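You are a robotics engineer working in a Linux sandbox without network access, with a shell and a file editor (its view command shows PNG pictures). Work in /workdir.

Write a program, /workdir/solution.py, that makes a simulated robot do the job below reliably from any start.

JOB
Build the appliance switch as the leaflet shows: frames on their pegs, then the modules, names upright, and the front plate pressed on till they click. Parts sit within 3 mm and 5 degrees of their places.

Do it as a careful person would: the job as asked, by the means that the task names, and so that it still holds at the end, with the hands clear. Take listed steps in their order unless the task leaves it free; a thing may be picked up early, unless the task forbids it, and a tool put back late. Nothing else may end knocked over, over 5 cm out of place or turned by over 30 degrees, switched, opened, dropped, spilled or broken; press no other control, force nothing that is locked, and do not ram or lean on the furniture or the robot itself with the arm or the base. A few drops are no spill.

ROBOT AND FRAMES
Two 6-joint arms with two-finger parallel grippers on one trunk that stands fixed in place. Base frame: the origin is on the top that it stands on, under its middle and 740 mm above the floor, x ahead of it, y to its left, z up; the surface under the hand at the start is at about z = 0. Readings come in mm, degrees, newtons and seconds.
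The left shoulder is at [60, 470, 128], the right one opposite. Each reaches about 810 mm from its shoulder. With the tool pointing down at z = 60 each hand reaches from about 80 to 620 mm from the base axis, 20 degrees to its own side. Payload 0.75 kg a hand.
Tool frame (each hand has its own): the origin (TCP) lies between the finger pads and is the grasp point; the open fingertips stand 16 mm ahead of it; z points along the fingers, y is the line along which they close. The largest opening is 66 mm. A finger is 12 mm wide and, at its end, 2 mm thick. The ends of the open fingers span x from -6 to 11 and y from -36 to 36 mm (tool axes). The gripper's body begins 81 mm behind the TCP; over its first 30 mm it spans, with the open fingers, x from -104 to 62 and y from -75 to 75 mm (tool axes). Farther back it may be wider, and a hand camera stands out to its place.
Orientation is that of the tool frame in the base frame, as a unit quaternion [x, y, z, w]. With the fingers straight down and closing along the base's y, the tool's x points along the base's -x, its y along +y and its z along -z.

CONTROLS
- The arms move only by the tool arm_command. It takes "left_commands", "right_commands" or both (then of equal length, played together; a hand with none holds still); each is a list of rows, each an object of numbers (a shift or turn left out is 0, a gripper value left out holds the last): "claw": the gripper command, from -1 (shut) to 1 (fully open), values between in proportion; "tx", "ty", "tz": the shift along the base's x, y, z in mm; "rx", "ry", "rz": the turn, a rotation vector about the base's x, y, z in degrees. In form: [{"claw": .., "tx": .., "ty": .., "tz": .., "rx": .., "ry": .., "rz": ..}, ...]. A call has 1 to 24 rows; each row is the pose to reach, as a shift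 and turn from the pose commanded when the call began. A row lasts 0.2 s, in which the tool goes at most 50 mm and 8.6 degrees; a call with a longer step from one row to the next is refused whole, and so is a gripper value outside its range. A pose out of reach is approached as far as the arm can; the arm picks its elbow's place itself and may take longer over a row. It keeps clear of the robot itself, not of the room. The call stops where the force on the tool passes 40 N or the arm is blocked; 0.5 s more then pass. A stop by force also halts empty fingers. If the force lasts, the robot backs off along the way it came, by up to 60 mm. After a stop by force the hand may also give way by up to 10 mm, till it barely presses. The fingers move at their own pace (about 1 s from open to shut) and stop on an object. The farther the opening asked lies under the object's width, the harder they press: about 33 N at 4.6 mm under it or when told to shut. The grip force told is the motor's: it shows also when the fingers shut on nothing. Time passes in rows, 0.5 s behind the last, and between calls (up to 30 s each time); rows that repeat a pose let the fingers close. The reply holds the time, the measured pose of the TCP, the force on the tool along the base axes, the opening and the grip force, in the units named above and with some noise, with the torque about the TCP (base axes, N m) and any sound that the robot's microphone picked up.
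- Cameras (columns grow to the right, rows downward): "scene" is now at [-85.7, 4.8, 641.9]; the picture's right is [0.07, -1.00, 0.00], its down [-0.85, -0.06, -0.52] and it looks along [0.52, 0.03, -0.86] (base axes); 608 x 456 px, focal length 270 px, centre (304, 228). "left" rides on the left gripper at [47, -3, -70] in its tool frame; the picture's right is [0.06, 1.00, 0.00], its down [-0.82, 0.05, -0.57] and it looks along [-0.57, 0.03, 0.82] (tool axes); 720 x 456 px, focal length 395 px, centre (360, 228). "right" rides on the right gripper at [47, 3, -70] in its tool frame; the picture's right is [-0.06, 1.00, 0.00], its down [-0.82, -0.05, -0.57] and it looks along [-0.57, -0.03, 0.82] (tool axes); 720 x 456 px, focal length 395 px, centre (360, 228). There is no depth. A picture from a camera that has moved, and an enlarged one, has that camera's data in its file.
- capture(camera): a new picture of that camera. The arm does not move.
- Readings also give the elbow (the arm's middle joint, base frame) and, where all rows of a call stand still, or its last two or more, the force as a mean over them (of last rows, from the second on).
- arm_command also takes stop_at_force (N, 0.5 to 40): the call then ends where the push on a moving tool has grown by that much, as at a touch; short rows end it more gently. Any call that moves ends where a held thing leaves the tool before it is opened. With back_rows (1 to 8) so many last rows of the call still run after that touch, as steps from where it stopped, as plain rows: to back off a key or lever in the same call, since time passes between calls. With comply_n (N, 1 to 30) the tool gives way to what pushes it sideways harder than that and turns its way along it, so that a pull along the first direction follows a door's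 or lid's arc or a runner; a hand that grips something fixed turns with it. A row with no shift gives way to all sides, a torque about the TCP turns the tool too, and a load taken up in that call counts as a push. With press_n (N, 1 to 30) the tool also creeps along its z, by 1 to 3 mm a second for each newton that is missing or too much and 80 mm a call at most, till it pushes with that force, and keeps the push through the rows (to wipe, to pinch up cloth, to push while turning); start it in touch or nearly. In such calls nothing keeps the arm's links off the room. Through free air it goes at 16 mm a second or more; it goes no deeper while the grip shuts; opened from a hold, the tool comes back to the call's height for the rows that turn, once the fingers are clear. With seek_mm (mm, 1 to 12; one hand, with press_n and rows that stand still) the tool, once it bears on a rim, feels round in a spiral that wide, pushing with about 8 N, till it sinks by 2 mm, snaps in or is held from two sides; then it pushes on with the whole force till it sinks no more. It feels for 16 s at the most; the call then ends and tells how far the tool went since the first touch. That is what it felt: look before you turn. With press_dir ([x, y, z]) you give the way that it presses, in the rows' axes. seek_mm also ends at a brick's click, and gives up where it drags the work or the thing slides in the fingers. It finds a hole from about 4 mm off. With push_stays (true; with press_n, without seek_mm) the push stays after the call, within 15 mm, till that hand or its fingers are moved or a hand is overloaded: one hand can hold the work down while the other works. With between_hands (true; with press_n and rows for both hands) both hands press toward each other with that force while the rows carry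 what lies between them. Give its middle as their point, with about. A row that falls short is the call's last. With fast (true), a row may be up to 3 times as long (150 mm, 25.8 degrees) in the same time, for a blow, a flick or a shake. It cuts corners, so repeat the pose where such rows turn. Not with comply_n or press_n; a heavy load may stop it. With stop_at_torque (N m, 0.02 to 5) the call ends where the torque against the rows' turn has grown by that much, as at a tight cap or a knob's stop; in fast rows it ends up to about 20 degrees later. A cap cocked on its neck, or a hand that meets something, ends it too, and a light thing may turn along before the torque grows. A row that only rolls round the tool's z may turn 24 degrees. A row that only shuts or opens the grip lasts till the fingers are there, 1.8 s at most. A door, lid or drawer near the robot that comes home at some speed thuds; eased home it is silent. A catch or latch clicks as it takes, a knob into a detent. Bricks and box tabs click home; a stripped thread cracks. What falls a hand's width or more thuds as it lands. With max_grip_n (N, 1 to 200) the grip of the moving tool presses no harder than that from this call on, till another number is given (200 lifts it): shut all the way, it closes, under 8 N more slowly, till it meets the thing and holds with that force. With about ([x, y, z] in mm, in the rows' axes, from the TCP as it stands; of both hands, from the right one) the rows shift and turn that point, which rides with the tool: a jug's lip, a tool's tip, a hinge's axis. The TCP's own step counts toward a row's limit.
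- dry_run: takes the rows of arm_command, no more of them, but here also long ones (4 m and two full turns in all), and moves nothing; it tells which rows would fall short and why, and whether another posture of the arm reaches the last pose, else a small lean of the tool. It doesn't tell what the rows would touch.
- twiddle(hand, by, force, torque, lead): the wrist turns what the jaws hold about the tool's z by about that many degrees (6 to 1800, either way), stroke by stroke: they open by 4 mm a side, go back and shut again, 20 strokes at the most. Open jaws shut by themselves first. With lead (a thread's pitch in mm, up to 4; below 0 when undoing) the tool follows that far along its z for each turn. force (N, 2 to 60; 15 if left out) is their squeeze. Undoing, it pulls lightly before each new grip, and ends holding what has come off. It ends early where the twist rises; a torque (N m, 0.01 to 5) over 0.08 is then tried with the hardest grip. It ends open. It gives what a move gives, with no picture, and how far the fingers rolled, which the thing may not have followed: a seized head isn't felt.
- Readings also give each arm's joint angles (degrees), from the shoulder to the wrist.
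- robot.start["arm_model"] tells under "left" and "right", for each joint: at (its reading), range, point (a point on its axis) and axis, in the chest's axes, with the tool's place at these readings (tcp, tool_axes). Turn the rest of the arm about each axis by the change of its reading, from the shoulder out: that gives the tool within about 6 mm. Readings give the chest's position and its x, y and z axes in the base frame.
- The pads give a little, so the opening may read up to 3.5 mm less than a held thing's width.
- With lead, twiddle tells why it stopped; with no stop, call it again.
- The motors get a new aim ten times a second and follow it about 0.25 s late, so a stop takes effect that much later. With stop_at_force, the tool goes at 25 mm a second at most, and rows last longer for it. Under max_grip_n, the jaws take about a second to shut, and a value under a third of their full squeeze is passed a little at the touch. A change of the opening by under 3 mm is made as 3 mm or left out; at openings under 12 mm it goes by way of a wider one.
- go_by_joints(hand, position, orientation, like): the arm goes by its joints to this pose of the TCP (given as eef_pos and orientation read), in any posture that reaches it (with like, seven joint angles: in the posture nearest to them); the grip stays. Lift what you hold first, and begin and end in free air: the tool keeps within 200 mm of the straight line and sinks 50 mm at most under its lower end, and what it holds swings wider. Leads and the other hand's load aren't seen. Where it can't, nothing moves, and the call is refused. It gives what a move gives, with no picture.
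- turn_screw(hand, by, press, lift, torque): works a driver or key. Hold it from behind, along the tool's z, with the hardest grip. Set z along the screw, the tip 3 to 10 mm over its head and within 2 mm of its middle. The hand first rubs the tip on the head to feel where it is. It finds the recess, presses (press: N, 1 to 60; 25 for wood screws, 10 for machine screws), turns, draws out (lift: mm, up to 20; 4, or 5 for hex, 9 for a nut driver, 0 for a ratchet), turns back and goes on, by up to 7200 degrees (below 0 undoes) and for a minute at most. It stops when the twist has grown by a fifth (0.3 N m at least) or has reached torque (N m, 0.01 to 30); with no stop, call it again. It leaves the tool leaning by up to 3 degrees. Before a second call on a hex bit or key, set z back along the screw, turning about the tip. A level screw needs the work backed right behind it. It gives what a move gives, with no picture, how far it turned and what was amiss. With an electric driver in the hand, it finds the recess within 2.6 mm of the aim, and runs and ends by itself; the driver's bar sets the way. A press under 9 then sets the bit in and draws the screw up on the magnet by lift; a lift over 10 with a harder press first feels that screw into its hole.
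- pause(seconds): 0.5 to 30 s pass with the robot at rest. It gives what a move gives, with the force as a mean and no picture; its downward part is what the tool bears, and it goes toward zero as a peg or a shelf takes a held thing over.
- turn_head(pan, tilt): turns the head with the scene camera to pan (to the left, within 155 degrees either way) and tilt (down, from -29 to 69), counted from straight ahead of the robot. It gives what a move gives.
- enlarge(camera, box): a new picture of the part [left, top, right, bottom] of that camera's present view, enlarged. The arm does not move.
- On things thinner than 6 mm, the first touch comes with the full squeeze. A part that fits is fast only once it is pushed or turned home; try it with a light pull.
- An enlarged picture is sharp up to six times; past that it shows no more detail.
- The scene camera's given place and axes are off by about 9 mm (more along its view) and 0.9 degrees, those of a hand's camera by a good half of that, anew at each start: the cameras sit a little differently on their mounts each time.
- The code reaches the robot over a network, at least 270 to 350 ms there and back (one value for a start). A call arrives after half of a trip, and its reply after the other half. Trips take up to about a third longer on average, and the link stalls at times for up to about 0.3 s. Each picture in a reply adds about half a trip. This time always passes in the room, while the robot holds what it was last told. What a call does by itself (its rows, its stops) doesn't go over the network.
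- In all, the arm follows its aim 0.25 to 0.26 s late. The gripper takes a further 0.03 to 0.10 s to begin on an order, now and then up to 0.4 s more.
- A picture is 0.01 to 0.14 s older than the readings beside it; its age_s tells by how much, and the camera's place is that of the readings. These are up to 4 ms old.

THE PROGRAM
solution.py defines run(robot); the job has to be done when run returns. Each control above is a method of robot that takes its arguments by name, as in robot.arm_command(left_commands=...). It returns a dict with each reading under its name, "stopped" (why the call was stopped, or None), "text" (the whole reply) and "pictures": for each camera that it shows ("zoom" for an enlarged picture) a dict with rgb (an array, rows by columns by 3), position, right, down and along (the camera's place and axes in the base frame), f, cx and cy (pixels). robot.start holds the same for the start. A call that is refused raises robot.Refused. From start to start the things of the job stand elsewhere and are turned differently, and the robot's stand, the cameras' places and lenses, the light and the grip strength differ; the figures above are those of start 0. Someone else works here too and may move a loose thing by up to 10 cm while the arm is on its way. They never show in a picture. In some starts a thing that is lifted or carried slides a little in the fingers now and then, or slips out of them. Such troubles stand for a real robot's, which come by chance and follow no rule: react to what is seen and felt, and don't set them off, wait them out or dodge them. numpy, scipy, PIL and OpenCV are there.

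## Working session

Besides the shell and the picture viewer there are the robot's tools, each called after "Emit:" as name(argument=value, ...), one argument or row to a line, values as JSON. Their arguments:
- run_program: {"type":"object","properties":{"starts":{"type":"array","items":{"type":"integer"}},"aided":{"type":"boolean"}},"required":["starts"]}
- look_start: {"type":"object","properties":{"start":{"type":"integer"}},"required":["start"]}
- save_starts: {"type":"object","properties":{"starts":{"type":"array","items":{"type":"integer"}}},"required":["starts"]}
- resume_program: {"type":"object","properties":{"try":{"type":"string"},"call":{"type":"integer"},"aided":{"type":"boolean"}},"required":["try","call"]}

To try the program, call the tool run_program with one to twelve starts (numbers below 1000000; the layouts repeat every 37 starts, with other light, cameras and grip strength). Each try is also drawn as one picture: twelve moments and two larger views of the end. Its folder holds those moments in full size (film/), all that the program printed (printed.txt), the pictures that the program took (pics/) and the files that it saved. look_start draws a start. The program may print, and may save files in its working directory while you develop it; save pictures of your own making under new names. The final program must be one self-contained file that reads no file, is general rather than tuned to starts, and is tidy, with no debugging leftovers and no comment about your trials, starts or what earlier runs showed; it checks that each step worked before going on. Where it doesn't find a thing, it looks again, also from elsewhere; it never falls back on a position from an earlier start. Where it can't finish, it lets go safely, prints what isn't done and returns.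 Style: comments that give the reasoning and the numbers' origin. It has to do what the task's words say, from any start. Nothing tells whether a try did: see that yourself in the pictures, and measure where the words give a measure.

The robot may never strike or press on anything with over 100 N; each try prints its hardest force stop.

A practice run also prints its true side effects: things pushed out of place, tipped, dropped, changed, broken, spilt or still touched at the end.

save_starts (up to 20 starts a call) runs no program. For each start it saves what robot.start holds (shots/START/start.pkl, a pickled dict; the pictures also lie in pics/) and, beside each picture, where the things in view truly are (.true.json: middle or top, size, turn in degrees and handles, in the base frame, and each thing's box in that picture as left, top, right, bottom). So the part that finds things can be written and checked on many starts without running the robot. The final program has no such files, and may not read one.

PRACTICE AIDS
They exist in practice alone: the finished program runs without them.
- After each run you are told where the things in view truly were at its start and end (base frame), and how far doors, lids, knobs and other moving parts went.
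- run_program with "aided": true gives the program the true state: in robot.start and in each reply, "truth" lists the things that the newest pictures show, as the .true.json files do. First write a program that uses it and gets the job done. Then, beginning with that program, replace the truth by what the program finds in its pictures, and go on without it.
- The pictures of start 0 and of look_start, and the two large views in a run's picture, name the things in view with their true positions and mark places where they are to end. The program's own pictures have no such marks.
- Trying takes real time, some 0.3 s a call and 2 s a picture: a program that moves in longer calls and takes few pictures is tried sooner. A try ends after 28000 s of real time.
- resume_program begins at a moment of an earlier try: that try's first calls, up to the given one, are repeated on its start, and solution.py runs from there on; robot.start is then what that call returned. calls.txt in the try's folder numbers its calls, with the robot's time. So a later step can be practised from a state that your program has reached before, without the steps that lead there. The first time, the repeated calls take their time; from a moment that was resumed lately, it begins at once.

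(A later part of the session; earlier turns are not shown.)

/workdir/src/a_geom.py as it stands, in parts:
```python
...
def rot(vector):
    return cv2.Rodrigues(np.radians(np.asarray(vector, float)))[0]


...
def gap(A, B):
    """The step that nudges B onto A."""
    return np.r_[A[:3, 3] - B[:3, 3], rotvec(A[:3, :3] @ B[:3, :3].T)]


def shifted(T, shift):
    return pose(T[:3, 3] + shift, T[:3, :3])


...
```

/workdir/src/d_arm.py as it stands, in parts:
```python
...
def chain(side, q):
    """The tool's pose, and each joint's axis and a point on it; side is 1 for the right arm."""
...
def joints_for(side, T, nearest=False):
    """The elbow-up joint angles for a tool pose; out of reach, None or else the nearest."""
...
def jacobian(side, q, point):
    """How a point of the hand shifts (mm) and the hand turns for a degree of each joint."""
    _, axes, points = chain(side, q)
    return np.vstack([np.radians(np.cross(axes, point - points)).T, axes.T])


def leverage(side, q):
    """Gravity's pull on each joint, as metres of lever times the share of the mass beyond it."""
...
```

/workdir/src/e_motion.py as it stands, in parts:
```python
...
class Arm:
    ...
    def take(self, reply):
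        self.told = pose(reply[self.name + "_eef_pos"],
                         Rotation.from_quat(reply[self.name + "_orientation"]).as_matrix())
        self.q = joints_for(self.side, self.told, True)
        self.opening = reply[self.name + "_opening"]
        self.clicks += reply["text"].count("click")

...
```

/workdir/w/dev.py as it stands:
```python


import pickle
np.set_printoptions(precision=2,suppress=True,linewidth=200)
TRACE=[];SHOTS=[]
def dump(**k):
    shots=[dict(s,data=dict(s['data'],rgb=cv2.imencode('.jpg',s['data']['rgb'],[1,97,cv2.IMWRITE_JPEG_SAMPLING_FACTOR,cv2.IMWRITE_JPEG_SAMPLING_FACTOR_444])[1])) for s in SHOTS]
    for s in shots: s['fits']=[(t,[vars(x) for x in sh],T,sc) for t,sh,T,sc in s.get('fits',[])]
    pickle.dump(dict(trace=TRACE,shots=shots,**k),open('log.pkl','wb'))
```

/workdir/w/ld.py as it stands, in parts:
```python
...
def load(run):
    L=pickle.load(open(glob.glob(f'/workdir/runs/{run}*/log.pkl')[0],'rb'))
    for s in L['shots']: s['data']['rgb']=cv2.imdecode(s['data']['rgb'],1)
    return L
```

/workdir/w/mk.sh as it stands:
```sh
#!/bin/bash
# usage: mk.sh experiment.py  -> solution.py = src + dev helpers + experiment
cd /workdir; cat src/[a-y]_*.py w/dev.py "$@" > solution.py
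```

Emit:
run_program(
  starts=[0],
  aided=true,
)

```text
start 0: the program crashed; ended at 521 s after 343 calls; force stops 1, the hardest at 40 N; side effects: gs fuse0 is still touched; picture: runs/008_start0/film.png
truly, at the start (base frame, mm): grid frame middle [153.0, 73.0, 4.0], turned -92.0 degrees; grid frame middle [376.0, 179.0, 12.0], turned -93.0 degrees; red switch module middle [445.0, -231.0, 20.0], turned -48.0 degrees; fuse module middle [153.0, -220.0, 18.0], turned -103.0 degrees; black switch module middle [352.0, -193.0, 20.0], turned -92.0 degrees; fuse module middle [311.0, -260.0, 18.0], turned -48.0 degrees; blue switch module middle [454.0, -378.0, 20.0], turned -98.0 degrees; fuse module middle [297.0, -326.0, 18.0], turned -82.0 degrees; green switch module middle [453.0, -288.0, 20.0], turned -80.0 degrees; fuse module middle [261.0, -399.0, 18.0], turned -78.0 degrees; brass front plate middle [281.0, 399.0, 8.0], turned 30.0 degrees; grid switch leaflet middle [587.0, 53.0, 133.0], turned -79.0 degrees
truly, at the end (base frame, mm): grid frame middle [256.0, -64.0, 58.0], turned -90.0 degrees; grid frame middle [320.0, -61.0, 50.0], turned -90.0 degrees; red switch module middle [316.0, -23.0, 64.0], turned -90.0 degrees; fuse module middle [263.0, -20.0, 80.0], turned -90.0 degrees; black switch module middle [320.0, -48.0, 58.0], turned -89.0 degrees; fuse module middle [311.0, -260.0, 18.0], turned -48.0 degrees; blue switch module middle [321.0, -73.0, 65.0], turned -89.0 degrees; fuse module middle [297.0, -326.0, 18.0], turned -82.0 degrees; green switch module middle [320.0, -99.0, 64.0], turned -89.0 degrees; fuse module middle [261.0, -399.0, 18.0], turned -78.0 degrees; brass front plate middle [281.0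, 399.0, 8.0], turned 30.0 degrees; grid switch leaflet middle [587.0, 53.0, 133.0], turned -79.0 degrees; valve actuator middle [265.0, 825.0, 26.0], turned -90.0 degrees
  4.8 ]  [-0.3, 6.7, 17.1] open 33.4 []
   23N [-2.98 -3.52 11.75 -6.38 -6.64  6.34]  [3.6, 11.4, 21.6] open 34.1 []
   28N [-3.61 -3.6  11.   -8.   -8.57  8.22]  [3.3, 11.7, 22.6] open 34.7 []
   0N [-3.61 -3.44 10.77 -8.02 -8.72  8.17]  [1.8, 2.5, -1.7] open 34.7 []
   open [-3.96 -3.77 10.98 -8.16 -8.65  8.54]  [1.05, 1.8, -1.28] open 44.6 []
 check 0.3431074078475382 0.21102859992749198 [ 4.43 -2.03  2.7  -1.36  1.15  2.02] [0.11 0.77 0.55 1.37 0.63 0.62]
fuse 0.0 0.0 [ 69.7   -4.09 133.21   0.    50.88  -7.3 ] [ 65.63  31.59  73.82   0.    74.59 -24.32]
fuse seen 0.879279506155903 [ 4.81  1.99  0.54 -0.18 -0.23 -0.3 ] [0.05 0.06 0.21 0.16 0.28 0.16]
   at grasp [-0.57  0.22 -0.26  0.1   0.17  0.21]  [1.4, 5.1, -2.3] open 51.6 []
   shut [-1.12  0.27  0.6   0.46  0.27  0.37]  [0.89, 4.57, -0.83] open 32.8 []
held 0.8036179179252158 [-0.33 -1.38 -1.47 -0.44  0.01 -0.24] [0.05 0.05 0.15 0.12 0.25 0.14] 32.8
 held 0.7050409460982936 [ 0.   -0.04  0.09 -0.1  -0.06  0.04]
 box 0.39328935894529576 1002 [ 1.    0.31 -0.45 -0.31 -0.16 -0.  ] [0.1  0.14 0.19 0.22 0.1  0.13]
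 held 0.753547537091578 [-0.04 -0.16  0.26 -0.72  0.25 -0.03]
 box 0.37231758571165924 1031 [ 0.17  0.03 -0.    0.17  0.07  0.14] [0.1  0.14 0.21 0.28 0.1  0.13]
Traceback (most recent call last):
  File "solution.py", line 826, in run
    try: go(robot)
         ~~^^^^^^^
  File "solution.py", line 855, in go
    T,b,H=place(R,kind,H,box,built,local,(22,3),22); c=R.clicks
          ~~~~~^^^^^^^^^^^^^^^^^^^^^^^^^^^^^^^^^^^^
  File "solution.py", line 812, in place
    n=len(TRACE); a.move(shifted(T,Z*(depth+heights[-1])),0.6,3,8); status(a,'aligned in %d'%(len(TRACE)-n),T)
                  ~~~~~~^^^^^^^^^^^^^^^^^^^^^^^^^^^^^^^^^^^^^^^^^^
  File "solution.py", line 718, in move
    self.follow(self.line(self.T, T, pace), touching)
    ~~~~~~~~~~~^^^^^^^^^^^^^^^^^^^^^^^^^^^^^^^^^^^^^^
  File "solution.py", line 702, in follow
    self.play(aims)
    ~~~~~~~~~^^^^^^
  File "solution.py", line 690, in play
    raise Trouble("the %s arm stopped: %s" % (self.name, reply["stopped"]))
<run_path>.Trouble: the right arm stopped: stopped in row 3 (right hand): the force on the tool passed its limit at 40 N (the readings are from after the stop); the commanded pose is now the measured one
```

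```bash
cd /workdir; cat runs/008_start0/printed.txt | cut -c1-170 | sed -n 1,110p
```

```text
0.8142704834066264
0.8597498338421522
0.7493784549609153
0.796439151376593
0.8264692460882243
0.7312027794193842
[295.02 -58.76  44.5 ] -90.04719808361935 1.9137035476552615 [-0.37 -0.08  0.25 -0.12 -0.82 -2.75 -0.    0.03  0.06 -0.35 -0.29 -0.  ] [-1.79 -0.46  0.28  4.5  -0.88 -2.4
frame seen 0.7470778226299639 [ 4.7   0.72 -1.5  -0.09  0.01  0.12] [0.05 0.11 0.17 0.14 0.33 0.09]
   at grasp [-0.49  2.22 -1.01  0.57  0.23 -0.08]  [-0.1, 1.0, 3.1] open 66.0 []
   shut [ 1.51  2.73 -1.21  0.58  0.22 -0.08]  [-0.13, -0.09, 2.18] open 50.9 []
held 0.698681553649154 [-0.1  -1.8   1.7  -0.11 -0.62  0.07] [0.03 0.08 0.08 0.09 0.22 0.06] 50.9
 held 0.6122981653517967 [-0.06  0.03  0.13  0.1  -0.05 -0.03]
 box 0.7554957864965134 144 [ 0.12  0.14 -0.07 -0.14 -0.29  0.15] [0.25 0.19 0.09 0.16 0.17 0.13]
 held 0.6226004287971175 [ 0.01  0.01 -0.01 -0.05 -0.06  0.01]
 box 0.7473961444522316 211 [ 0.66 -0.05  0.15  0.15  0.21 -0.13] [0.1  0.24 0.09 0.18 0.06 0.07]
   aligned in 8 [ 3.78 -1.12 13.03 -0.58 -0.7  -0.01]  [-0.1, -1.1, -3.6] open 50.9 []
   down [-3.01 -2.86  8.61 -0.61  0.29  0.05]  [1.6, -2.3, 4.1] open 50.9 []
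   down [-2.71 -2.74  7.72 -0.86  0.18 -0.18]  [-5.2, 8.1, 1.6] open 50.9 []
   6N [-2.82 -2.65  7.63 -0.76 -0.23 -0.22]  [3.4, -8.2, 9.0] open 50.9 []
   0N [-3.12 -2.85  7.93 -0.85 -0.16 -0.31]  [2.6, -4.7, -0.4] open 50.9 []
   open [-3.32 -2.45  7.92 -0.69  0.01 -0.24]  [0.01, -0.07, -1.58] open 55.9 []
   up [-4.5  -2.4  21.91 -0.77  0.29  0.06]  [0.4, -0.8, -4.0] open 55.9 []
 check 0.8343144591257182 0.3696994699279487 [ 3.39 -4.35  3.69  2.05  2.55 -0.01] [0.08 0.25 0.33 0.37 0.76 0.13]
frame seen 0.7433922329470392 [ 3.89  2.23 -1.08 -0.09 -0.03 -0.23] [0.05 0.11 0.18 0.15 0.32 0.09]
   at grasp [ 0.27  0.61  0.28  0.19 -0.11 -0.17]  [0.8, -0.4, 2.9] open 65.9 []
   shut [-0.74  0.81 -1.53  0.27  0.31 -0.05]  [-2.34, 2.62, 2.47] open 50.9 []
held 0.7051057270976088 [ 0.    0.59  2.   -0.04 -0.16  0.16] [0.04 0.09 0.1  0.1  0.23 0.08] 50.9
 held 0.5791639108123452 [-0.11  0.19  0.28  0.26 -0.2   0.04]
 box 0.22932756380318456 511 [ 1.06 -0.91 -0.54  0.17  0.4  -0.11] [0.23 0.28 0.39 0.37 0.13 0.22]
 held 0.5527740036446244 [ 0.01  0.01 -0.03 -0.06 -0.01  0.  ]
 box 0.3160147510466269 513 [ 0.05 -1.03  0.22  0.42 -0.38  0.42] [0.08 0.15 0.09 0.1  0.13 0.07]
   aligned in 8 [-2.1  -1.59 12.08 -0.18 -0.55 -0.21]  [7.7, -15.3, -0.6] open 50.9 []
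   down [ 0.71  0.25  8.16 -0.28  0.36  0.03]  [-5.0, 8.0, 3.7] open 50.9 []
   down [ 0.81  0.05  8.17 -0.28  0.2  -0.04]  [-1.4, 4.4, 7.9] open 50.9 []
   6N [ 0.8   1.25  7.96  0.05  0.2  -0.04]  [-4.2, 5.1, 6.1] open 50.9 []
   0N [ 0.59  2.74  7.84  0.53  0.52 -0.24]  [-5.0, 9.2, -2.2] open 50.9 []
   open [ 0.2   2.34  7.94  0.45  0.6  -0.25]  [-2.84, 4.34, -1.35] open 55.9 []
   up [-1.    3.69 18.52  0.76  0.95 -0.11]  [-0.3, -0.5, -5.2] open 55.9 []
 check 0.43252022521841693 0.5895225273677429 [-0.63 -0.31  0.49  0.49  0.08  0.17] [0.05 0.14 0.27 0.21 0.4  0.1 ]
red 0.09397953046753259 0.037296233533066867 [  25.52   28.06   87.11   15.33   69.86 -112.42] [ 56.26  27.99  80.94   9.66  58.87 -37.81]
red seen 0.870262257913468 [ 4.97  1.26 -0.22  0.42  0.13 -0.09] [0.07 0.09 0.2  0.19 0.2  0.18]
   at grasp [ 0.45 -0.5  -0.06  0.16  0.07  0.25]  [5.1, 3.2, -3.1] open 52.0 []
   shut [ 1.61 -0.47  2.41  0.56 -0.38  0.05]  [5.7, 3.49, -0.81] open 32.8 []
held 0.7149920641580043 [-0.99  0.81 -2.51 -0.86  0.64  0.11] [0.07 0.08 0.15 0.17 0.17 0.19] 32.8
 held 0.7998748469451731 [ 0.   -0.   -0.02 -0.2   0.05  0.11]
 box 0.37671616301747973 686 [ 0.83 -0.37 -0.94  0.1  -0.27 -0.08] [0.11 0.11 0.18 0.15 0.09 0.11]
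 held 0.8164281653466507 [ 0.05 -0.   -0.03 -0.02 -0.19 -0.2 ]
 box 0.3516528458517437 786 [-0.03 -0.13 -0.37  0.28 -0.14  0.34] [0.1  0.11 0.18 0.19 0.1  0.11]
   aligned in 8 [-2.8   0.79 23.79 -0.16  0.42  0.14]  [-3.3, -6.5, -2.6] open 32.8 []
   down [ 3.61  1.29 22.18  0.41 -0.38  0.15]  [0.9, 4.1, 6.0] open 32.8 []
   down [ 4.2   2.1  22.26  0.79 -0.8   0.07]  [2.0, 1.3, 6.1] open 32.8 []
   6N [ 4.03  2.07 22.17  0.53 -1.05  0.2 ]  [-0.5, 0.3, 7.8] open 32.8 []
   10N [ 3.68  1.94 22.08  0.36 -1.4   0.48]  [1.5, 1.3, 12.4] open 32.8 []
   14N [ 3.14  2.03 21.82  0.19 -1.6   0.78]  [3.2, 7.6, 17.3] open 32.8 []
   18N [ 2.54  1.24 21.34 -0.22 -1.71  1.1 ]  [2.7, 5.5, 20.1] open 32.8 []
   23N [ 1.02  1.04 19.9  -0.81 -2.03  1.79]  [1.5, 2.4, 22.8] open 32.9 []
   28N [ 0.03  0.35 19.21 -1.22 -2.13  2.11]  [2.1, 5.4, 26.4] open 33.0 []
   0N [-0.47  0.55 19.02 -1.22 -2.16  2.27]  [0.3, 1.8, -0.9] open 33.0 []
   open [ 0.46  0.55 19.25 -1.13 -2.06  2.12]  [0.15, 0.76, -0.77] open 44.0 []
 check 0.3415307044551567 0.1509325134015231 [-4.84 -4.08  0.98 -4.89 -0.95 -0.19] [0.1  0.5  0.68 0.86 0.68 0.65]
black 0.1059527990629282 0.044975263594804936 [ 36.86  11.59 114.06  16.28  45.98 118.36] [ 53.95  23.23  89.23  10.6   55.77 138.92]
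black seen 0.9295884350647672 [ 2.98  2.47  0.52 -0.14  0.53  0.53] [0.04 0.07 0.2  0.34 0.22 0.13]
   at grasp [-1.43  0.14  1.48 -0.31 -0.16  0.66]  [0.8, 0.1, -4.2] open 52.0 []
   shut [-1.69 -0.02  2.66 -0.39 -0.29  1.06]  [0.68, 0.01, -1.23] open 32.8 []
held 0.7799664640263213 [-0.07 -1.13 -3.08  0.18  0.27 -0.18] [0.07 0.04 0.21 0.38 0.3  0.12] 32.8
 held 0.623440560809148 [ 0.01  0.68 -0.78  4.07 -0.09  0.33]
 box 0.39092914708938725 950 [-1.21  1.01 -0.11 -0.33  0.52  0.36] [0.09 0.12 0.15 0.12 0.13 0.1 ]
 held 0.7656718325098741 [-0.01 -0.8   0.53 -4.    0.01 -0.11]
 box 0.33691168085049905 956 [ 0.03  0.27 -0.03 -0.01  0.22 -0.11] [0.09 0.1  0.13 0.16 0.16 0.11]
   aligned in 8 [-1.46  2.14 25.84  0.01 -0.14 -0.01]  [0.0, -1.5, -4.2] open 32.8 []
   down [ 1.4   0.22 20.82  0.12  0.03  0.11]  [-1.6, -0.6, 3.8] open 32.8 []
   down [ 0.87  0.16 16.68  0.1  -0.13 -0.04]  [1.4, -0.2, 3.6] open 32.8 []
   down [ 1.3   0.03 14.74  0.42 -0.21  0.23]  [0.6, -1.6, 6.8] open 32.8 []
   down [ 1.3   0.02 14.34  0.41 -0.2   0.14]  [0.7, 0.2, 9.3] open 32.8 []
   6N [ 0.89  0.11 11.98  0.16 -0.32  0.44]  [1.0, 2.8, 5.2] open 32.8 []
   10N [-0.16 -0.1   8.89 -0.24 -0.47  1.06]  [2.0, 4.9, 9.2] open 32.8 []
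   14N [-0.45 -0.62  7.08 -0.73 -0.65  1.37]  [0.5, 3.0, 14.0] open 32.8 []
   18N [-0.53 -0.87  6.96 -0.99 -1.08  1.64]  [1.1, 5.7, 18.4] open 32.8 []
   23N [-0.52 -1.21  6.64 -1.33 -1.41  1.86]  [2.4, 8.6, 21.6] open 32.8 []
   28N [-0.5  -1.86  6.03 -1.67 -1.76  2.14]  [5.4, 11.8, 26.1] open 32.9 []
   0N [-0.27 -2.05  5.56 -1.57 -1.7   2.22]  [1.7, 3.7, -0.8] open 32.9 []
   open [-0.27 -2.05  5.66 -1.57 -1.7   2.22]  [0.89, 2.66, -0.57] open 43.9 []
 check 0.36226657824980973 0.8541613619865328 [-0.25 -0.48  6.51  0.19  2.08  1.1 ] [0.09 0.05 0.38 0.28 0.44 0.16]
blue 0.5558222008308394 0.4080978577702072 [ -2.76  16.57 111.44  37.28  55.29  72.62] [ 47.33  15.12 106.61  31.94  39.79 115.85]
blue seen 0.8289832561543811 [ 2.04  2.12  1.92 -0.27  0.29  0.16] [0.05 0.07 0.22 0.24 0.25 0.16]
   at grasp [ 1.46  2.2   0.63 -0.03 -0.51  0.62]  [0.1, 0.2, -4.8] open 51.8 []
   shut [ 3.49  1.87  2.76 -0.18 -1.19  0.43]  [2.97, -0.64, -1.47] open 32.8 []
held 0.710612169727646 [-0.52 -2.75 -2.99  0.68  0.6   0.21] [0.07 0.08 0.18 0.32 0.28 0.11] 32.8
 held 0.8217930646701471 [ 0.01 -0.04  0.07 -0.07 -0.06 -0.09]
 box 0.3575987967911868 989 [-1.74  1.41  0.71 -0.23  0.14  0.27] [0.08 0.12 0.16 0.14 0.14 0.11]
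 held 0.831105032408125 [ 0.02 -0.09  0.03 -0.28 -0.06 -0.  ]
 box 0.3575354838883988 1016 [ 0.19  0.02 -0.38 -0.08  0.17  0.02] [0.06 0.09 0.12 0.11 0.11 0.09]
   aligned in 8 [-1.16  0.85 24.28 -0.11  0.27 -0.15]  [5.2, 4.0, -2.8] open 32.8 []
   down [ 0.97  0.4  22.    0.28 -0.08 -0.04]  [0.1, 0.5, 5.1] open 32.8 []
   down [ 1.22  0.37 21.71  0.37 -0.24  0.16]  [1.0, -2.0, 9.0] open 32.8 []
   6N [-0.19 -1.93 16.47 -0.96 -0.77  1.11]  [-0.2, 2.3, 4.3] open 32.8 []
   10N [-0.42 -3.48 14.96 -1.97 -1.37  1.73]  [-1.3, 3.4, 8.9] open 32.8 []
   14N [-0.3  -4.21 14.69 -2.99 -2.49  2.46]  [-0.2, 6.0, 14.0] open 33.0 []
   18N [-0.07 -4.95 14.2  -4.07 -3.76  3.41]  [3.0, 9.8, 14.7] open 33.4 []
   23N [-0.41 -5.12 13.76 -5.65 -5.72  5.21]  [5.9, 12.4, 22.0] open 34.0 []
   28N [-0.55 -5.34 13.36 -6.97 -7.56  6.77]  [3.4, 13.1, 21.8] open 34.6 []
   0N [ 0.98 -5.19 14.46 -6.82 -7.59  6.27]  [0.8, 0.4, -1.7] open 33.0 []
   open [-0.48 -5.5  14.28 -6.96 -7.31  6.52]  [1.16, 1.45, -0.58] open 43.9 []
 check 0.3711214739392889 0.7967063274668656 [ 2.24  1.56 13.22 -3.82  4.98  0.56] [0.11 0.06 0.43 0.28 0.45 0.17]
green 0.485764499672625 0.4298068549817021 [  10.9    22.2   101.27   34.85   61.04 -107.59] [ 45.48  12.63 109.48  32.78  40.32 -66.53]
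green seen 0.8624753505745419 [ 4.34 -0.16  0.39  0.33 -0.23 -0.09] [0.04 0.16 0.17 0.17 0.2  0.23]
   at grasp [-0.62  3.72  1.72  0.27 -0.01  0.28]  [-0.1, -0.2, -5.4] open 51.8 []
   shut [-0.7   4.41  3.16  0.46 -0.23  0.48]  [1.24, 0.09, -1.32] open 32.8 []
held 0.3962809871735926 [ 0.62 -3.74 -3.81 -3.3  -0.48 -0.4 ] [0.05 0.15 0.14 0.36 0.21 0.31] 32.8
 held 0.69535958187212 [ 0.01 -0.83  0.21  2.76 -0.04  0.02]
```

```bash
cd /workdir; cat > w/t7.py <<'EOF'
exec(open('/workdir/w/ld.py').read())
np.set_printoptions(sign=' ',floatmode='fixed')
L=load(sys.argv[1]); Tr=L['trace']
def jr(t,h): 
    l=[x for x in t.split('\n') if x.startswith(h+'_joint')][0]; return np.delete(json.loads(l.split(':')[1]),2)
for i in eval(sys.argv[2]):
    h,b,lead,aims,q,t=Tr[i]
    if np.ndim(aims)==0: print(i,'claw',q-b); continue
    print(i,h[0],len(aims),'dcmd',aims[-1]-b-lead,'dread',q-b,'aim-read',aims[-1]-q)
EOF
python3 w/t7.py 008 'range(14,44)'
```

```text
14 l 1 dcmd [ 0.76 -1.35 -0.12  1.06 -0.50 -1.24] dread [ 0.07 -0.09 -0.14  0.99 -0.06 -1.19] aim-read [ 0.37 -0.61 -0.28 -0.18 -0.33  0.35]
15 l 1 dcmd [-0.01  1.30  0.60 -0.93 -0.08  1.55] dread [ 0.12  0.01  0.03 -0.72 -0.63  1.09] aim-read [ 0.25  0.68  0.30  0.05  0.29  0.06]
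16 l 1 dcmd [-0.75  0.03 -0.00  0.80  1.04 -1.14] dread [-0.18  0.08  0.07  0.38  1.05 -0.49] aim-read [-0.32  0.60  0.23  0.17 -0.26 -0.25]
17 claw [-0.32  0.03 -0.00  0.09 -0.00 -0.38]
18 l 4 dcmd [ 0.76 -2.71 -1.30 -0.82  1.60  1.27] dread [ 0.39 -1.46 -0.76 -0.35  1.92  0.78] aim-read [ 0.37 -0.69 -0.31 -0.31 -0.07  0.47]
19 l 5 dcmd [-0.01 -8.73 -9.04 -1.30 17.37  2.00] dread [-0.16 -8.70 -8.90 -1.15 17.13  1.83] aim-read [ 0.53 -0.68 -0.44 -0.40  0.50  0.57]
20 l 7 dcmd [ -8.18  33.66 -47.68   1.62  16.37  -5.42] dread [ -7.57  31.48 -46.16   1.14  15.47  -4.96] aim-read [-0.23  1.57 -1.82  0.24  1.15 -0.06]
21 l 4 dcmd [ 0.91  1.35  2.70  0.11 -3.87 -0.08] dread [ 0.41  1.77  1.06  0.26 -3.19 -0.09] aim-read [ 0.12  0.46  1.34  0.10 -0.43 -0.39]
22 l 1 dcmd [-1.02 -2.20  1.04 -0.65 -0.18  0.01] dread [-0.70 -0.41  0.91 -0.42 -0.14  0.01] aim-read [ 0.06 -0.90  0.43  0.02 -0.28 -0.39]
23 l 1 dcmd [ 1.20 -0.01  0.13  0.77 -0.03 -0.00] dread [ 1.12  0.09 -0.28  0.10  0.31 -0.02] aim-read [-0.30 -0.99  0.71  0.43 -0.59 -0.37]
24 l 1 dcmd [-1.44 -0.10  0.41  0.18 -0.34  0.02] dread [-1.15 -0.04  0.36  0.10 -0.27  0.10] aim-read [ 0.09 -0.95  0.35  0.33 -0.32 -0.46]
25 l 1 dcmd [ 1.23 -0.06  0.05  0.08 -0.07 -0.09] dread [ 0.87 -0.16  0.23  0.30 -0.14 -0.02] aim-read [-0.02 -0.79  0.12  0.03 -0.18 -0.46]
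26 l 4 dcmd [-1.19  1.98  3.07 -0.77 -3.56 -0.12] dread [-0.95  0.19  3.46 -0.20 -3.91 -0.09] aim-read [ 0.15  1.00 -0.27 -0.31  0.17 -0.43]
27 l 1 dcmd [ 1.29  0.11 -1.17 -0.06  0.92 -0.03] dread [ 0.92  0.05 -0.13 -0.14  0.55  0.09] aim-read [-0.01  0.95 -0.75 -0.18  0.12 -0.52]
28 l 1 dcmd [-1.15  0.07 -0.45  0.50 -0.63 -0.12] dread [-0.78  0.11 -0.42  0.07 -0.26 -0.15] aim-read [ 0.01  0.84 -0.33  0.25 -0.11 -0.38]
29 l 1 dcmd [ 1.15 -1.77 -0.03  0.00  0.64  0.80] dread [ 0.70 -0.26 -0.23  0.26  0.40  0.43] aim-read [ 0.07 -0.67 -0.10 -0.01 -0.01 -0.00]
30 l 1 dcmd [-1.07  1.99  0.60 -0.76 -0.76 -1.20] dread [-0.69  0.36  0.03 -0.57 -0.42 -0.50] aim-read [ 0.00  0.74  0.47  0.06 -0.10 -0.31]
31 l 3 dcmd [ 1.03 -1.93  0.08  0.94  1.03 -0.05] dread [ 0.74 -0.68  0.82  0.23  0.02 -0.14] aim-read [-0.09 -0.36 -0.43  0.45  0.76 -0.32]
32 l 3 dcmd [-1.23  2.30 -1.33  0.20  0.51  0.80] dread [-0.70  0.87 -1.11  0.38  1.11  0.32] aim-read [-0.15  0.55  0.08  0.07 -0.35  0.17]
33 l 1 dcmd [ 0.99 -2.12  0.98 -0.68 -1.10 -1.03] dread [ 0.30 -0.46  0.21 -0.07 -0.93 -0.77] aim-read [ 0.31 -0.77  0.46 -0.35  0.08  0.14]
34 l 3 dcmd [-0.83  1.89  0.16 -0.10  0.83  1.34] dread [-0.18  0.23  0.31 -0.46  0.33  1.00] aim-read [-0.27  0.77  0.15  0.11  0.25 -0.06]
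35 l 3 dcmd [ 0.76 -1.78 -0.75  0.86  0.00 -1.26] dread [ 0.28 -0.32 -0.21  0.48  0.11 -0.63] aim-read [ 0.21 -0.69 -0.24  0.13  0.14 -0.23]
36 l 3 dcmd [-0.93  1.98  0.60 -0.62 -0.50  0.97] dread [-0.49  0.53 -0.02 -0.36 -0.22  0.23] aim-read [-0.06  0.56  0.38 -0.01 -0.14  0.35]
37 l 3 dcmd [ 1.08 -2.11  0.08  0.74  0.50 -0.80] dread [ 0.54 -0.27  0.20  0.65  0.76 -0.08] aim-read [ 0.16 -0.95  0.18 -0.16 -0.40 -0.37]
38 l 3 dcmd [-0.98 -0.06 -0.60 -0.91 -1.15  0.03] dread [-0.40 -0.20 -0.23 -0.78 -1.20 -0.15] aim-read [-0.20 -0.75 -0.19  0.12  0.30 -0.19]
39 l 5 dcmd [ 0.94  1.96  1.04  0.90 -0.07  0.70] dread [ 0.42  0.24  0.44  0.88 -0.34  0.28] aim-read [ 0.14  0.97  0.41 -0.24  0.02  0.23]
40 l 4 dcmd [-0.76  0.11  0.24 -0.49 -0.34 -0.84] dread [-0.05 -0.15  0.47  0.08 -0.57 -0.36] aim-read [-0.57  1.23  0.17 -0.80  0.25 -0.25]
41 l 5 dcmd [ 0.57  0.25  0.62 -0.15  0.34  0.24] dread [ 0.16 -0.08  0.15 -0.46 -0.16  0.20] aim-read [-0.16  1.56  0.65 -0.49  0.74 -0.20]
42 l 5 dcmd [ 0.16 -1.56 -0.65  0.49 -0.74  0.20] dread [-0.01 -0.03  0.02  0.13 -0.03 -0.12] aim-read [ 0.01  0.03 -0.02 -0.13  0.03  0.12]
43 claw [-0.03  0.06 -0.13  0.08  0.29  0.05]
```

```bash
cd /workdir; cat > w/x3.py <<'EOF'
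def run(robot):
    A=[Arm(robot,'left'),Arm(robot,'right')]; log=[]; rng=np.random.default_rng(1)
    for qs in (np.array([20,5,100,0,72,0.]),np.array([15,35,55,0,90,0.])):
        if qs[1]>20: qs[0]=0
        cmd=[]
        for a in A:
            T=chain(a.side,qs)[0]; T=shifted(T,Z*(170-T[2,3]))
            r=robot.go_by_joints(hand=a.name,position=list(map(float,T[:3,3])),orientation=list(map(float,Rotation.from_matrix(T[:3,:3]).as_quat()))); cmd.append(joints_for(a.side,T))
        q0=[c.copy() for c in cmd]
        for i in range(70):
            kind=('ramp' if i%10>=5 else 'jump') if i%7!=6 else 'still'
            rows={}
            for k,a in enumerate(A):
                d=(rng.normal(size=6)*np.array([.8,1.2,.8,.8,.8,.8])-(cmd[k]-q0[k])*.3)*(kind!='still')
                sh=[1,1,1,1] if kind!='ramp' else [.25,.5,.75,1,1,1,1]
                rows[a.name+'_commands']=[dict(zip(("tx","ty","tz","rx","ry","rz"),map(float,gap(chain(a.side,cmd[k]+d*s)[0],chain(a.side,cmd[k])[0])))) for s in sh]
                cmd[k]=cmd[k]+d
            try: r=robot.arm_command(**rows)
            except robot.Refused as e: print(e); return
            for a in A: a.take(r)
            log.append((kind,np.array(cmd),np.array([a.q for a in A]),np.array([np.delete(r[a.name+'_joint angles'],2) for a in A])))
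    pickle.dump(log,open('sysid.pkl','wb'))
EOF
w/mk.sh w/x3.py; python3 -c "
exec(open('w/ld.py').read())
for q in ([20,5,100,0,72,0.],[0,35,55,0,90,0.]): print(chain(1,np.array(q))[0][:3,3])"
```

```text
[ 422.39 -338.1   144.6 ]
[ 580.81 -470.    139.92]
```

Emit:
run_program(
  starts=[0,2,3],
)

```text
start 0: the program ran to its end; ended at 276 s after 144 calls; force stops 0; side effects: none; picture: runs/009_start0/film.png
truly, at the start (base frame, mm): grid frame middle [153.0, 73.0, 4.0], turned -92.0 degrees; grid frame middle [376.0, 179.0, 12.0], turned -93.0 degrees; red switch module middle [445.0, -231.0, 20.0], turned -48.0 degrees; fuse module middle [153.0, -220.0, 18.0], turned -103.0 degrees; black switch module middle [352.0, -193.0, 20.0], turned -92.0 degrees; fuse module middle [311.0, -260.0, 18.0], turned -48.0 degrees; blue switch module middle [454.0, -378.0, 20.0], turned -98.0 degrees; fuse module middle [297.0, -326.0, 18.0], turned -82.0 degrees; green switch module middle [453.0, -288.0, 20.0], turned -80.0 degrees; fuse module middle [261.0, -399.0, 18.0], turned -78.0 degrees; brass front plate middle [281.0, 399.0, 8.0], turned 30.0 degrees; grid switch leaflet middle [587.0, 53.0, 133.0], turned -79.0 degrees
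truly, at the end (base frame, mm): grid frame middle [153.0, 73.0, 4.0], turned -92.0 degrees; grid frame middle [376.0, 179.0, 12.0], turned -93.0 degrees; red switch module middle [445.0, -231.0, 20.0], turned -48.0 degrees; fuse module middle [153.0, -220.0, 18.0], turned -103.0 degrees; black switch module middle [352.0, -193.0, 20.0], turned -92.0 degrees; fuse module middle [311.0, -260.0, 18.0], turned -48.0 degrees; blue switch module middle [454.0, -378.0, 20.0], turned -98.0 degrees; fuse module middle [297.0, -326.0, 18.0], turned -82.0 degrees; green switch module middle [453.0, -288.0, 20.0], turned -80.0 degrees; fuse module middle [261.0, -399.0, 18.0], turned -78.0 degrees; brass front plate middle [281.0, 399.0, 8.0], turned 30.0 degrees; insulating tape middle [640.0, -560.0, 10.0], turned -90.0 degrees; water pump pliers middle [660.0, 789.0, 8.0], turned -76.0 degrees; grid switch leaflet middle [587.0, 53.0, 133.0], turned -79.0 degrees

start 2: the program ran to its end; ended at 280 s after 144 calls; force stops 0; side effects: none; picture: runs/009_start2/film.png
truly, at the start (base frame, mm): grid frame middle [143.0, 152.0, 4.0], turned -115.0 degrees; grid frame middle [279.0, 266.0, 12.0], turned -88.0 degrees; red switch module middle [350.0, -229.0, 20.0], turned -78.0 degrees; fuse module middle [279.0, -99.0, 12.0], turned 99.0 degrees; black switch module middle [362.0, -115.0, 12.0], turned -106.0 degrees; fuse module middle [189.0, -154.0, 12.0], turned -133.0 degrees; blue switch module middle [382.0, -345.0, 20.0], turned -90.0 degrees; fuse module middle [202.0, -235.0, 18.0], turned -121.0 degrees; green switch module middle [362.0, -174.0, 20.0], turned -92.0 degrees; fuse module middle [148.0, -310.0, 18.0], turned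 -108.0 degrees; brass front plate middle [426.0, 473.0, 8.0], turned 31.0 degrees; grid switch leaflet middle [529.0, 12.0, 133.0], turned -86.0 degrees; insulating tape middle [640.0, -460.0, 10.0], turned -90.0 degrees
truly, at the end (base frame, mm): grid frame middle [143.0, 152.0, 4.0], turned -115.0 degrees; grid frame middle [279.0, 266.0, 12.0], turned -88.0 degrees; red switch module middle [350.0, -229.0, 20.0], turned -78.0 degrees; fuse module middle [279.0, -99.0, 12.0], turned 99.0 degrees; black switch module middle [362.0, -115.0, 12.0], turned -106.0 degrees; fuse module middle [189.0, -154.0, 12.0], turned -133.0 degrees; blue switch module middle [382.0, -345.0, 20.0], turned -90.0 degrees; fuse module middle [202.0, -235.0, 18.0], turned -121.0 degrees; green switch module middle [362.0, -174.0, 20.0], turned -92.0 degrees; fuse module middle [148.0, -310.0, 18.0], turned -108.0 degrees; brass front plate middle [426.0, 473.0, 8.0], turned 31.0 degrees; insulating tape middle [640.0, -460.0, 10.0], turned -90.0 degrees

start 3: the program ran to its end; ended at 278 s after 144 calls; force stops 0; side effects: none; picture: runs/009_start3/film.png
truly, at the start (base frame, mm): grid frame middle [152.0, 118.0, 4.0], turned -77.0 degrees; grid frame middle [451.0, 149.0, 4.0], turned -72.0 degrees; red switch module middle [373.0, -346.0, 12.0], turned -106.0 degrees; fuse module middle [144.0, -83.0, 18.0], turned -105.0 degrees; black switch module middle [408.0, -229.0, 20.0], turned -89.0 degrees; fuse module middle [177.0, -284.0, 12.0], turned -8.0 degrees; blue switch module middle [353.0, -416.0, 12.0], turned 148.0 degrees; fuse module middle [389.0, -288.0, 18.0], turned -100.0 degrees; green switch module middle [333.0, -225.0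, 20.0], turned -95.0 degrees; fuse module middle [178.0, -378.0, 12.0], turned -171.0 degrees; brass front plate middle [238.0, 377.0, 8.0], turned -121.0 degrees; grid switch leaflet middle [572.0, -197.0, 133.0], turned -83.0 degrees; insulating tape middle [640.0, -560.0, 10.0], turned -90.0 degrees; valve actuator middle [265.0, 825.0, 26.0], turned -90.0 degrees
truly, at the end (base frame, mm): grid frame middle [152.0, 118.0, 4.0], turned -77.0 degrees; grid frame middle [451.0, 149.0, 4.0], turned -72.0 degrees; red switch module middle [373.0, -346.0, 12.0], turned -106.0 degrees; fuse module middle [144.0, -83.0, 18.0], turned -105.0 degrees; black switch module middle [408.0, -229.0, 20.0], turned -89.0 degrees; fuse module middle [177.0, -284.0, 12.0], turned -8.0 degrees; blue switch module middle [353.0, -416.0, 12.0], turned 148.0 degrees; fuse module middle [389.0, -288.0, 18.0], turned -100.0 degrees; green switch module middle [333.0, -225.0, 20.0], turned -95.0 degrees; fuse module middle [178.0, -378.0, 12.0], turned -171.0 degrees; brass front plate middle [238.0, 377.0, 8.0], turned -121.0 degrees; insulating tape middle [640.0, -560.0, 10.0], turned -90.0 degrees; grid switch leaflet middle [572.0, -197.0, 133.0], turned -83.0 degrees; water pump pliers middle [660.0, 789.0, 8.0], turned -76.0 degrees
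```

```bash
cd /workdir; cat > w/t8.py <<'EOF'
exec(open('/workdir/w/ld.py').read())
np.set_printoptions(sign=' ',floatmode='fixed')
for s in (0,2,3):
    L=pickle.load(open(f'runs/009_start{s}/sysid.pkl','rb'))
    for part in (L[:70],L[70:]):
        kind=np.array([x[0] for x in part]); C=np.array([x[1] for x in part]); Q=np.array([x[3] for x in part])
        for k in (0,1):
            e=(C-Q)[1:,k]; dq=np.diff(Q[:,k],axis=0); kd=kind[1:]; out=[]
            for kk in('jump','ramp'):
                w=[];sd=[];b=[]
                for j in range(6):
                    m=(abs(dq[:,j])>.25)&(kd==kk); A=np.c_[np.sign(dq[m,j]),np.ones(m.sum())]; c=np.linalg.lstsq(A,e[m,j],rcond=None)[0]; w.append(c[0]); b.append(c[1]); sd.append((e[m,j]-A@c).std())
                out+=[np.array(w),np.array(sd)]
            print(s,'LR'[k],'w',out[0],'wr',out[2],'sd',(out[1]+out[3])/2,'bias',np.array(b)[:3],'drift',np.abs(dq[kd=='still']).mean(0))
print(leverage(1,Q[0,0]))
EOF
python3 w/t8.py
```

```text
0 L w [ 0.16  0.51  0.38  0.08  0.08  0.21] wr [ 0.24  0.51  0.30  0.12  0.09  0.20] sd [ 0.08  0.10  0.10  0.11  0.14  0.17] bias [-0.02 -0.81 -0.62] drift [ 0.02  0.03  0.03  0.01  0.01  0.00]
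0 R w [ 0.16  0.53  0.42  0.08  0.05  0.23] wr [ 0.19  0.58  0.41  0.08  0.05  0.18] sd [ 0.09  0.09  0.14  0.14  0.16  0.15] bias [ 0.02 -0.91 -0.45] drift [ 0.00  0.03  0.04  0.00  0.02  0.00]
0 L w [ 0.19  0.73  0.20  0.09 -0.04  0.26] wr [ 0.24  0.62  0.14  0.12  0.07  0.29] sd [ 0.07  0.19  0.31  0.10  0.24  0.15] bias [ 0.02 -1.42 -0.70] drift [ 0.00  0.02  0.02  0.00  0.00  0.00]
0 R w [ 0.14  0.71  0.34  0.10  0.07  0.24] wr [ 0.21  0.71  0.09  0.08  0.01  0.17] sd [ 0.08  0.11  0.20  0.13  0.24  0.12] bias [-0.01 -1.36 -0.37] drift [ 0.02  0.03  0.04  0.03  0.00  0.00]
2 L w [ 0.22  0.61  0.38  0.03  0.01  0.24] wr [ 0.22  0.64  0.36  0.19  0.07  0.28] sd [ 0.11  0.13  0.21  0.13  0.18  0.22] bias [ 0.06 -0.85 -0.71] drift [ 0.00  0.01  0.05  0.01  0.00  0.04]
2 R w [ 0.14  0.57  0.52  0.14  0.06  0.29] wr [ 0.22  0.56  0.42  0.06  0.00  0.22] sd [ 0.12  0.14  0.20  0.10  0.22  0.18] bias [-0.00 -0.93 -0.49] drift [ 0.03  0.01  0.04  0.00  0.01  0.01]
2 L w [ 0.16  0.75  0.17  0.09  0.03  0.28] wr [ 0.24  0.67  0.20  0.11  0.04  0.33] sd [ 0.09  0.16  0.35  0.11  0.26  0.14] bias [ 0.03 -1.25 -0.72] drift [ 0.01  0.02  0.02  0.00  0.02  0.02]
2 R w [ 0.13  0.80 -0.14  0.10  0.00  0.22] wr [ 0.24  0.71  0.11  0.13  0.11  0.18] sd [ 0.12  0.23  0.32  0.12  0.27  0.14] bias [-0.01 -1.43 -0.34] drift [ 0.00  0.02  0.01  0.00  0.00  0.00]
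3 L w [ 0.22  0.57  0.45  0.14  0.05  0.30] wr [ 0.28  0.52  0.35  0.08  0.05  0.15] sd [ 0.11  0.14  0.18  0.12  0.15  0.14] bias [ 0.02 -0.77 -0.67] drift [ 0.02  0.01  0.01  0.01  0.02  0.00]
3 R w [ 0.29  0.56  0.38  0.12  0.01  0.27] wr [ 0.26  0.57  0.41  0.07  0.02  0.26] sd [ 0.09  0.13  0.15  0.12  0.14  0.19] bias [-0.05 -0.89 -0.53] drift [ 0.02  0.03  0.05  0.00  0.01  0.01]
3 L w [ 0.22  0.66  0.26  0.07  0.00  0.28] wr [ 0.24  0.67  0.23  0.09 -0.01  0.29] sd [ 0.08  0.17  0.30  0.14  0.20  0.13] bias [ 0.01 -1.26 -0.75] drift [ 0.01  0.03  0.04  0.00  0.03  0.00]
3 R w [ 0.24  0.67  0.03  0.10 -0.03  0.25] wr [ 0.32  0.76  0.25  0.15  0.07  0.24] sd [ 0.10  0.18  0.28  0.11  0.23  0.15] bias [-0.04 -1.29 -0.48] drift [ 0.01  0.03  0.06  0.00  0.01  0.00]
[ 0.00  1.03  0.45 -0.00 -0.01 -0.00]
```

```bash
cd /workdir; cat > w/t8.py <<'EOF'
exec(open('/workdir/w/ld.py').read())
np.set_printoptions(sign=' ',floatmode='fixed')
for s in (0,3):
    L=pickle.load(open(f'runs/009_start{s}/sysid.pkl','rb'))
    for part in (L[:70],L[70:]):
        C=np.array([x[1] for x in part]); Q=np.array([x[2] for x in part]); QJ=np.array([x[3] for x in part])
        for k in (1,):
            side=(-1,1)[k]; J=jacobian(side,Q[0,k],chain(side,Q[0,k])[0][:3,3]); h=np.radians(Q[0,k,0])*side; Rr=rot(Z*-np.degrees(h)); J=np.vstack([Rr@J[:3],Rr@J[3:]])
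            def res(x,raw=False):
                w,b=x[:6],x[6:]; c=C[1:,k]-b; pred=np.clip(Q[:-1,k],c-w,c+w); r=Q[1:,k]-pred
                return r if raw else (r@J.T*[1,1,1,3,3,3]).ravel()
            x=least_squares(res,np.r_[.2,.6,.4,.1,.1,.2,(C-Q)[:,k].mean(0)]).x; r=res(x,True); c=r@J.T
            print(s,'w',x[:6],'b',x[6:],'\n  joint sd',r.std(0),'cart sd',c.std(0),'lag1',np.array([np.corrcoef(c[1:,j],c[:-1,j])[0,1] for j in range(6)]))
            print('  corr s-e-p',np.corrcoef(r[:,[1,2,4]].T)[np.triu_indices(3,1)],'w-r-r',np.corrcoef(r[:,[0,3,5]].T)[np.triu_indices(3,1)], 'ik-vs-joint',(Q-QJ)[:,k].std(0))
            dc=np.diff(C[:,k],axis=0)@J.T; print('  slope on step',np.array([np.polyfit(dc[:,j],c[:,j],1)[0] for j in range(6)]),'step sd',dc.std(0))
o=np.argsort(C[:,1,4]); print(np.c_[C[o,1,4],(QJ-C)[o,1,4]][::2].T)
EOF
python3 w/t8.py
```

```text
0 w [ 0.22  0.56  0.44  0.08  0.07  0.22] b [-0.01 -0.88 -0.50  0.08 -0.08  0.00] 
  joint sd [ 0.08  0.09  0.11  0.13  0.16  0.16] cart sd [ 0.46  0.41  0.49  0.12  0.16  0.13] lag1 [ 0.16  0.07  0.04  0.03  0.07 -0.07]
  corr s-e-p [-0.63  0.53 -0.64] w-r-r [-0.66  0.54 -0.36] ik-vs-joint [ 0.04  0.05  0.05  0.05  0.07  0.07]
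  slope on step [-0.00  0.01 -0.00 -0.03 -0.03  0.00] step sd [ 4.15  6.18  7.98  0.78  1.33  1.30]
0 w [ 0.19  0.71  0.31  0.08  0.04  0.23] b [ 0.02 -1.37 -0.42  0.04 -0.05  0.01] 
  joint sd [ 0.08  0.13  0.27  0.13  0.24  0.13] cart sd [ 0.58  0.58  1.12  0.13  0.21  0.13] lag1 [ 0.02  0.19  0.14  0.18  0.19  0.06]
  corr s-e-p [-0.63  0.63 -0.76] w-r-r [-0.62  0.28 -0.16] ik-vs-joint [ 0.03  0.07  0.11  0.05  0.11  0.05]
  slope on step [-0.02  0.02  0.01 -0.04 -0.03 -0.00] step sd [  3.74   7.92  11.50   0.87   1.50   1.27]
3 w [ 0.34  0.56  0.42  0.10  0.10  0.27] b [-0.01 -0.88 -0.51  0.07 -0.11  0.03] 
  joint sd [ 0.09  0.12  0.16  0.13  0.17  0.17] cart sd [ 0.60  0.45  0.71  0.13  0.18  0.14] lag1 [ 0.06  0.20 -0.03  0.03  0.14  0.02]
  corr s-e-p [-0.62  0.46 -0.63] w-r-r [-0.65  0.52 -0.53] ik-vs-joint [ 0.04  0.04  0.06  0.05  0.07  0.06]
  slope on step [-0.00  0.02 -0.01  0.01 -0.02 -0.01] step sd [ 4.16  6.16  7.94  0.77  1.33  1.30]
3 w [ 0.30  0.75  0.39  0.12  0.10  0.28] b [-0.01 -1.33 -0.40  0.06 -0.03 -0.04] 
  joint sd [ 0.09  0.16  0.29  0.11  0.27  0.13] cart sd [ 0.56  0.75  1.16  0.11  0.21  0.12] lag1 [-0.04  0.08  0.18  0.09  0.03 -0.24]
  corr s-e-p [-0.69  0.63 -0.82] w-r-r [-0.41  0.39 -0.30] ik-vs-joint [ 0.04  0.07  0.11  0.04  0.09  0.05]
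  slope on step [-0.00  0.02  0.00 -0.01 -0.01 -0.00] step sd [  3.73   7.92  11.50   0.87   1.50   1.27]
[[93.95 94.51 94.61 94.63 94.69 94.93 94.98 95.00 95.21 95.28 95.35 95.36 95.40 95.43 95.52 95.58 95.59 95.60 95.70 95.71 95.82 95.82 95.83 95.89 95.98 96.07 96.22 96.31 96.67 96.79 96.81 96.96
  97.11 97.27 97.81]
 [ 0.05 -0.01  0.49  0.07  0.21 -0.33 -0.08  0.10  0.59  0.12 -0.35  0.14 -0.10  0.17 -0.12 -0.28  0.11 -0.10  0.00  0.29  0.48  0.28 -0.13  0.21 -0.08 -0.07  0.08  0.39  0.13  0.11 -0.01  0.04
  -0.41  0.13 -0.21]]
```

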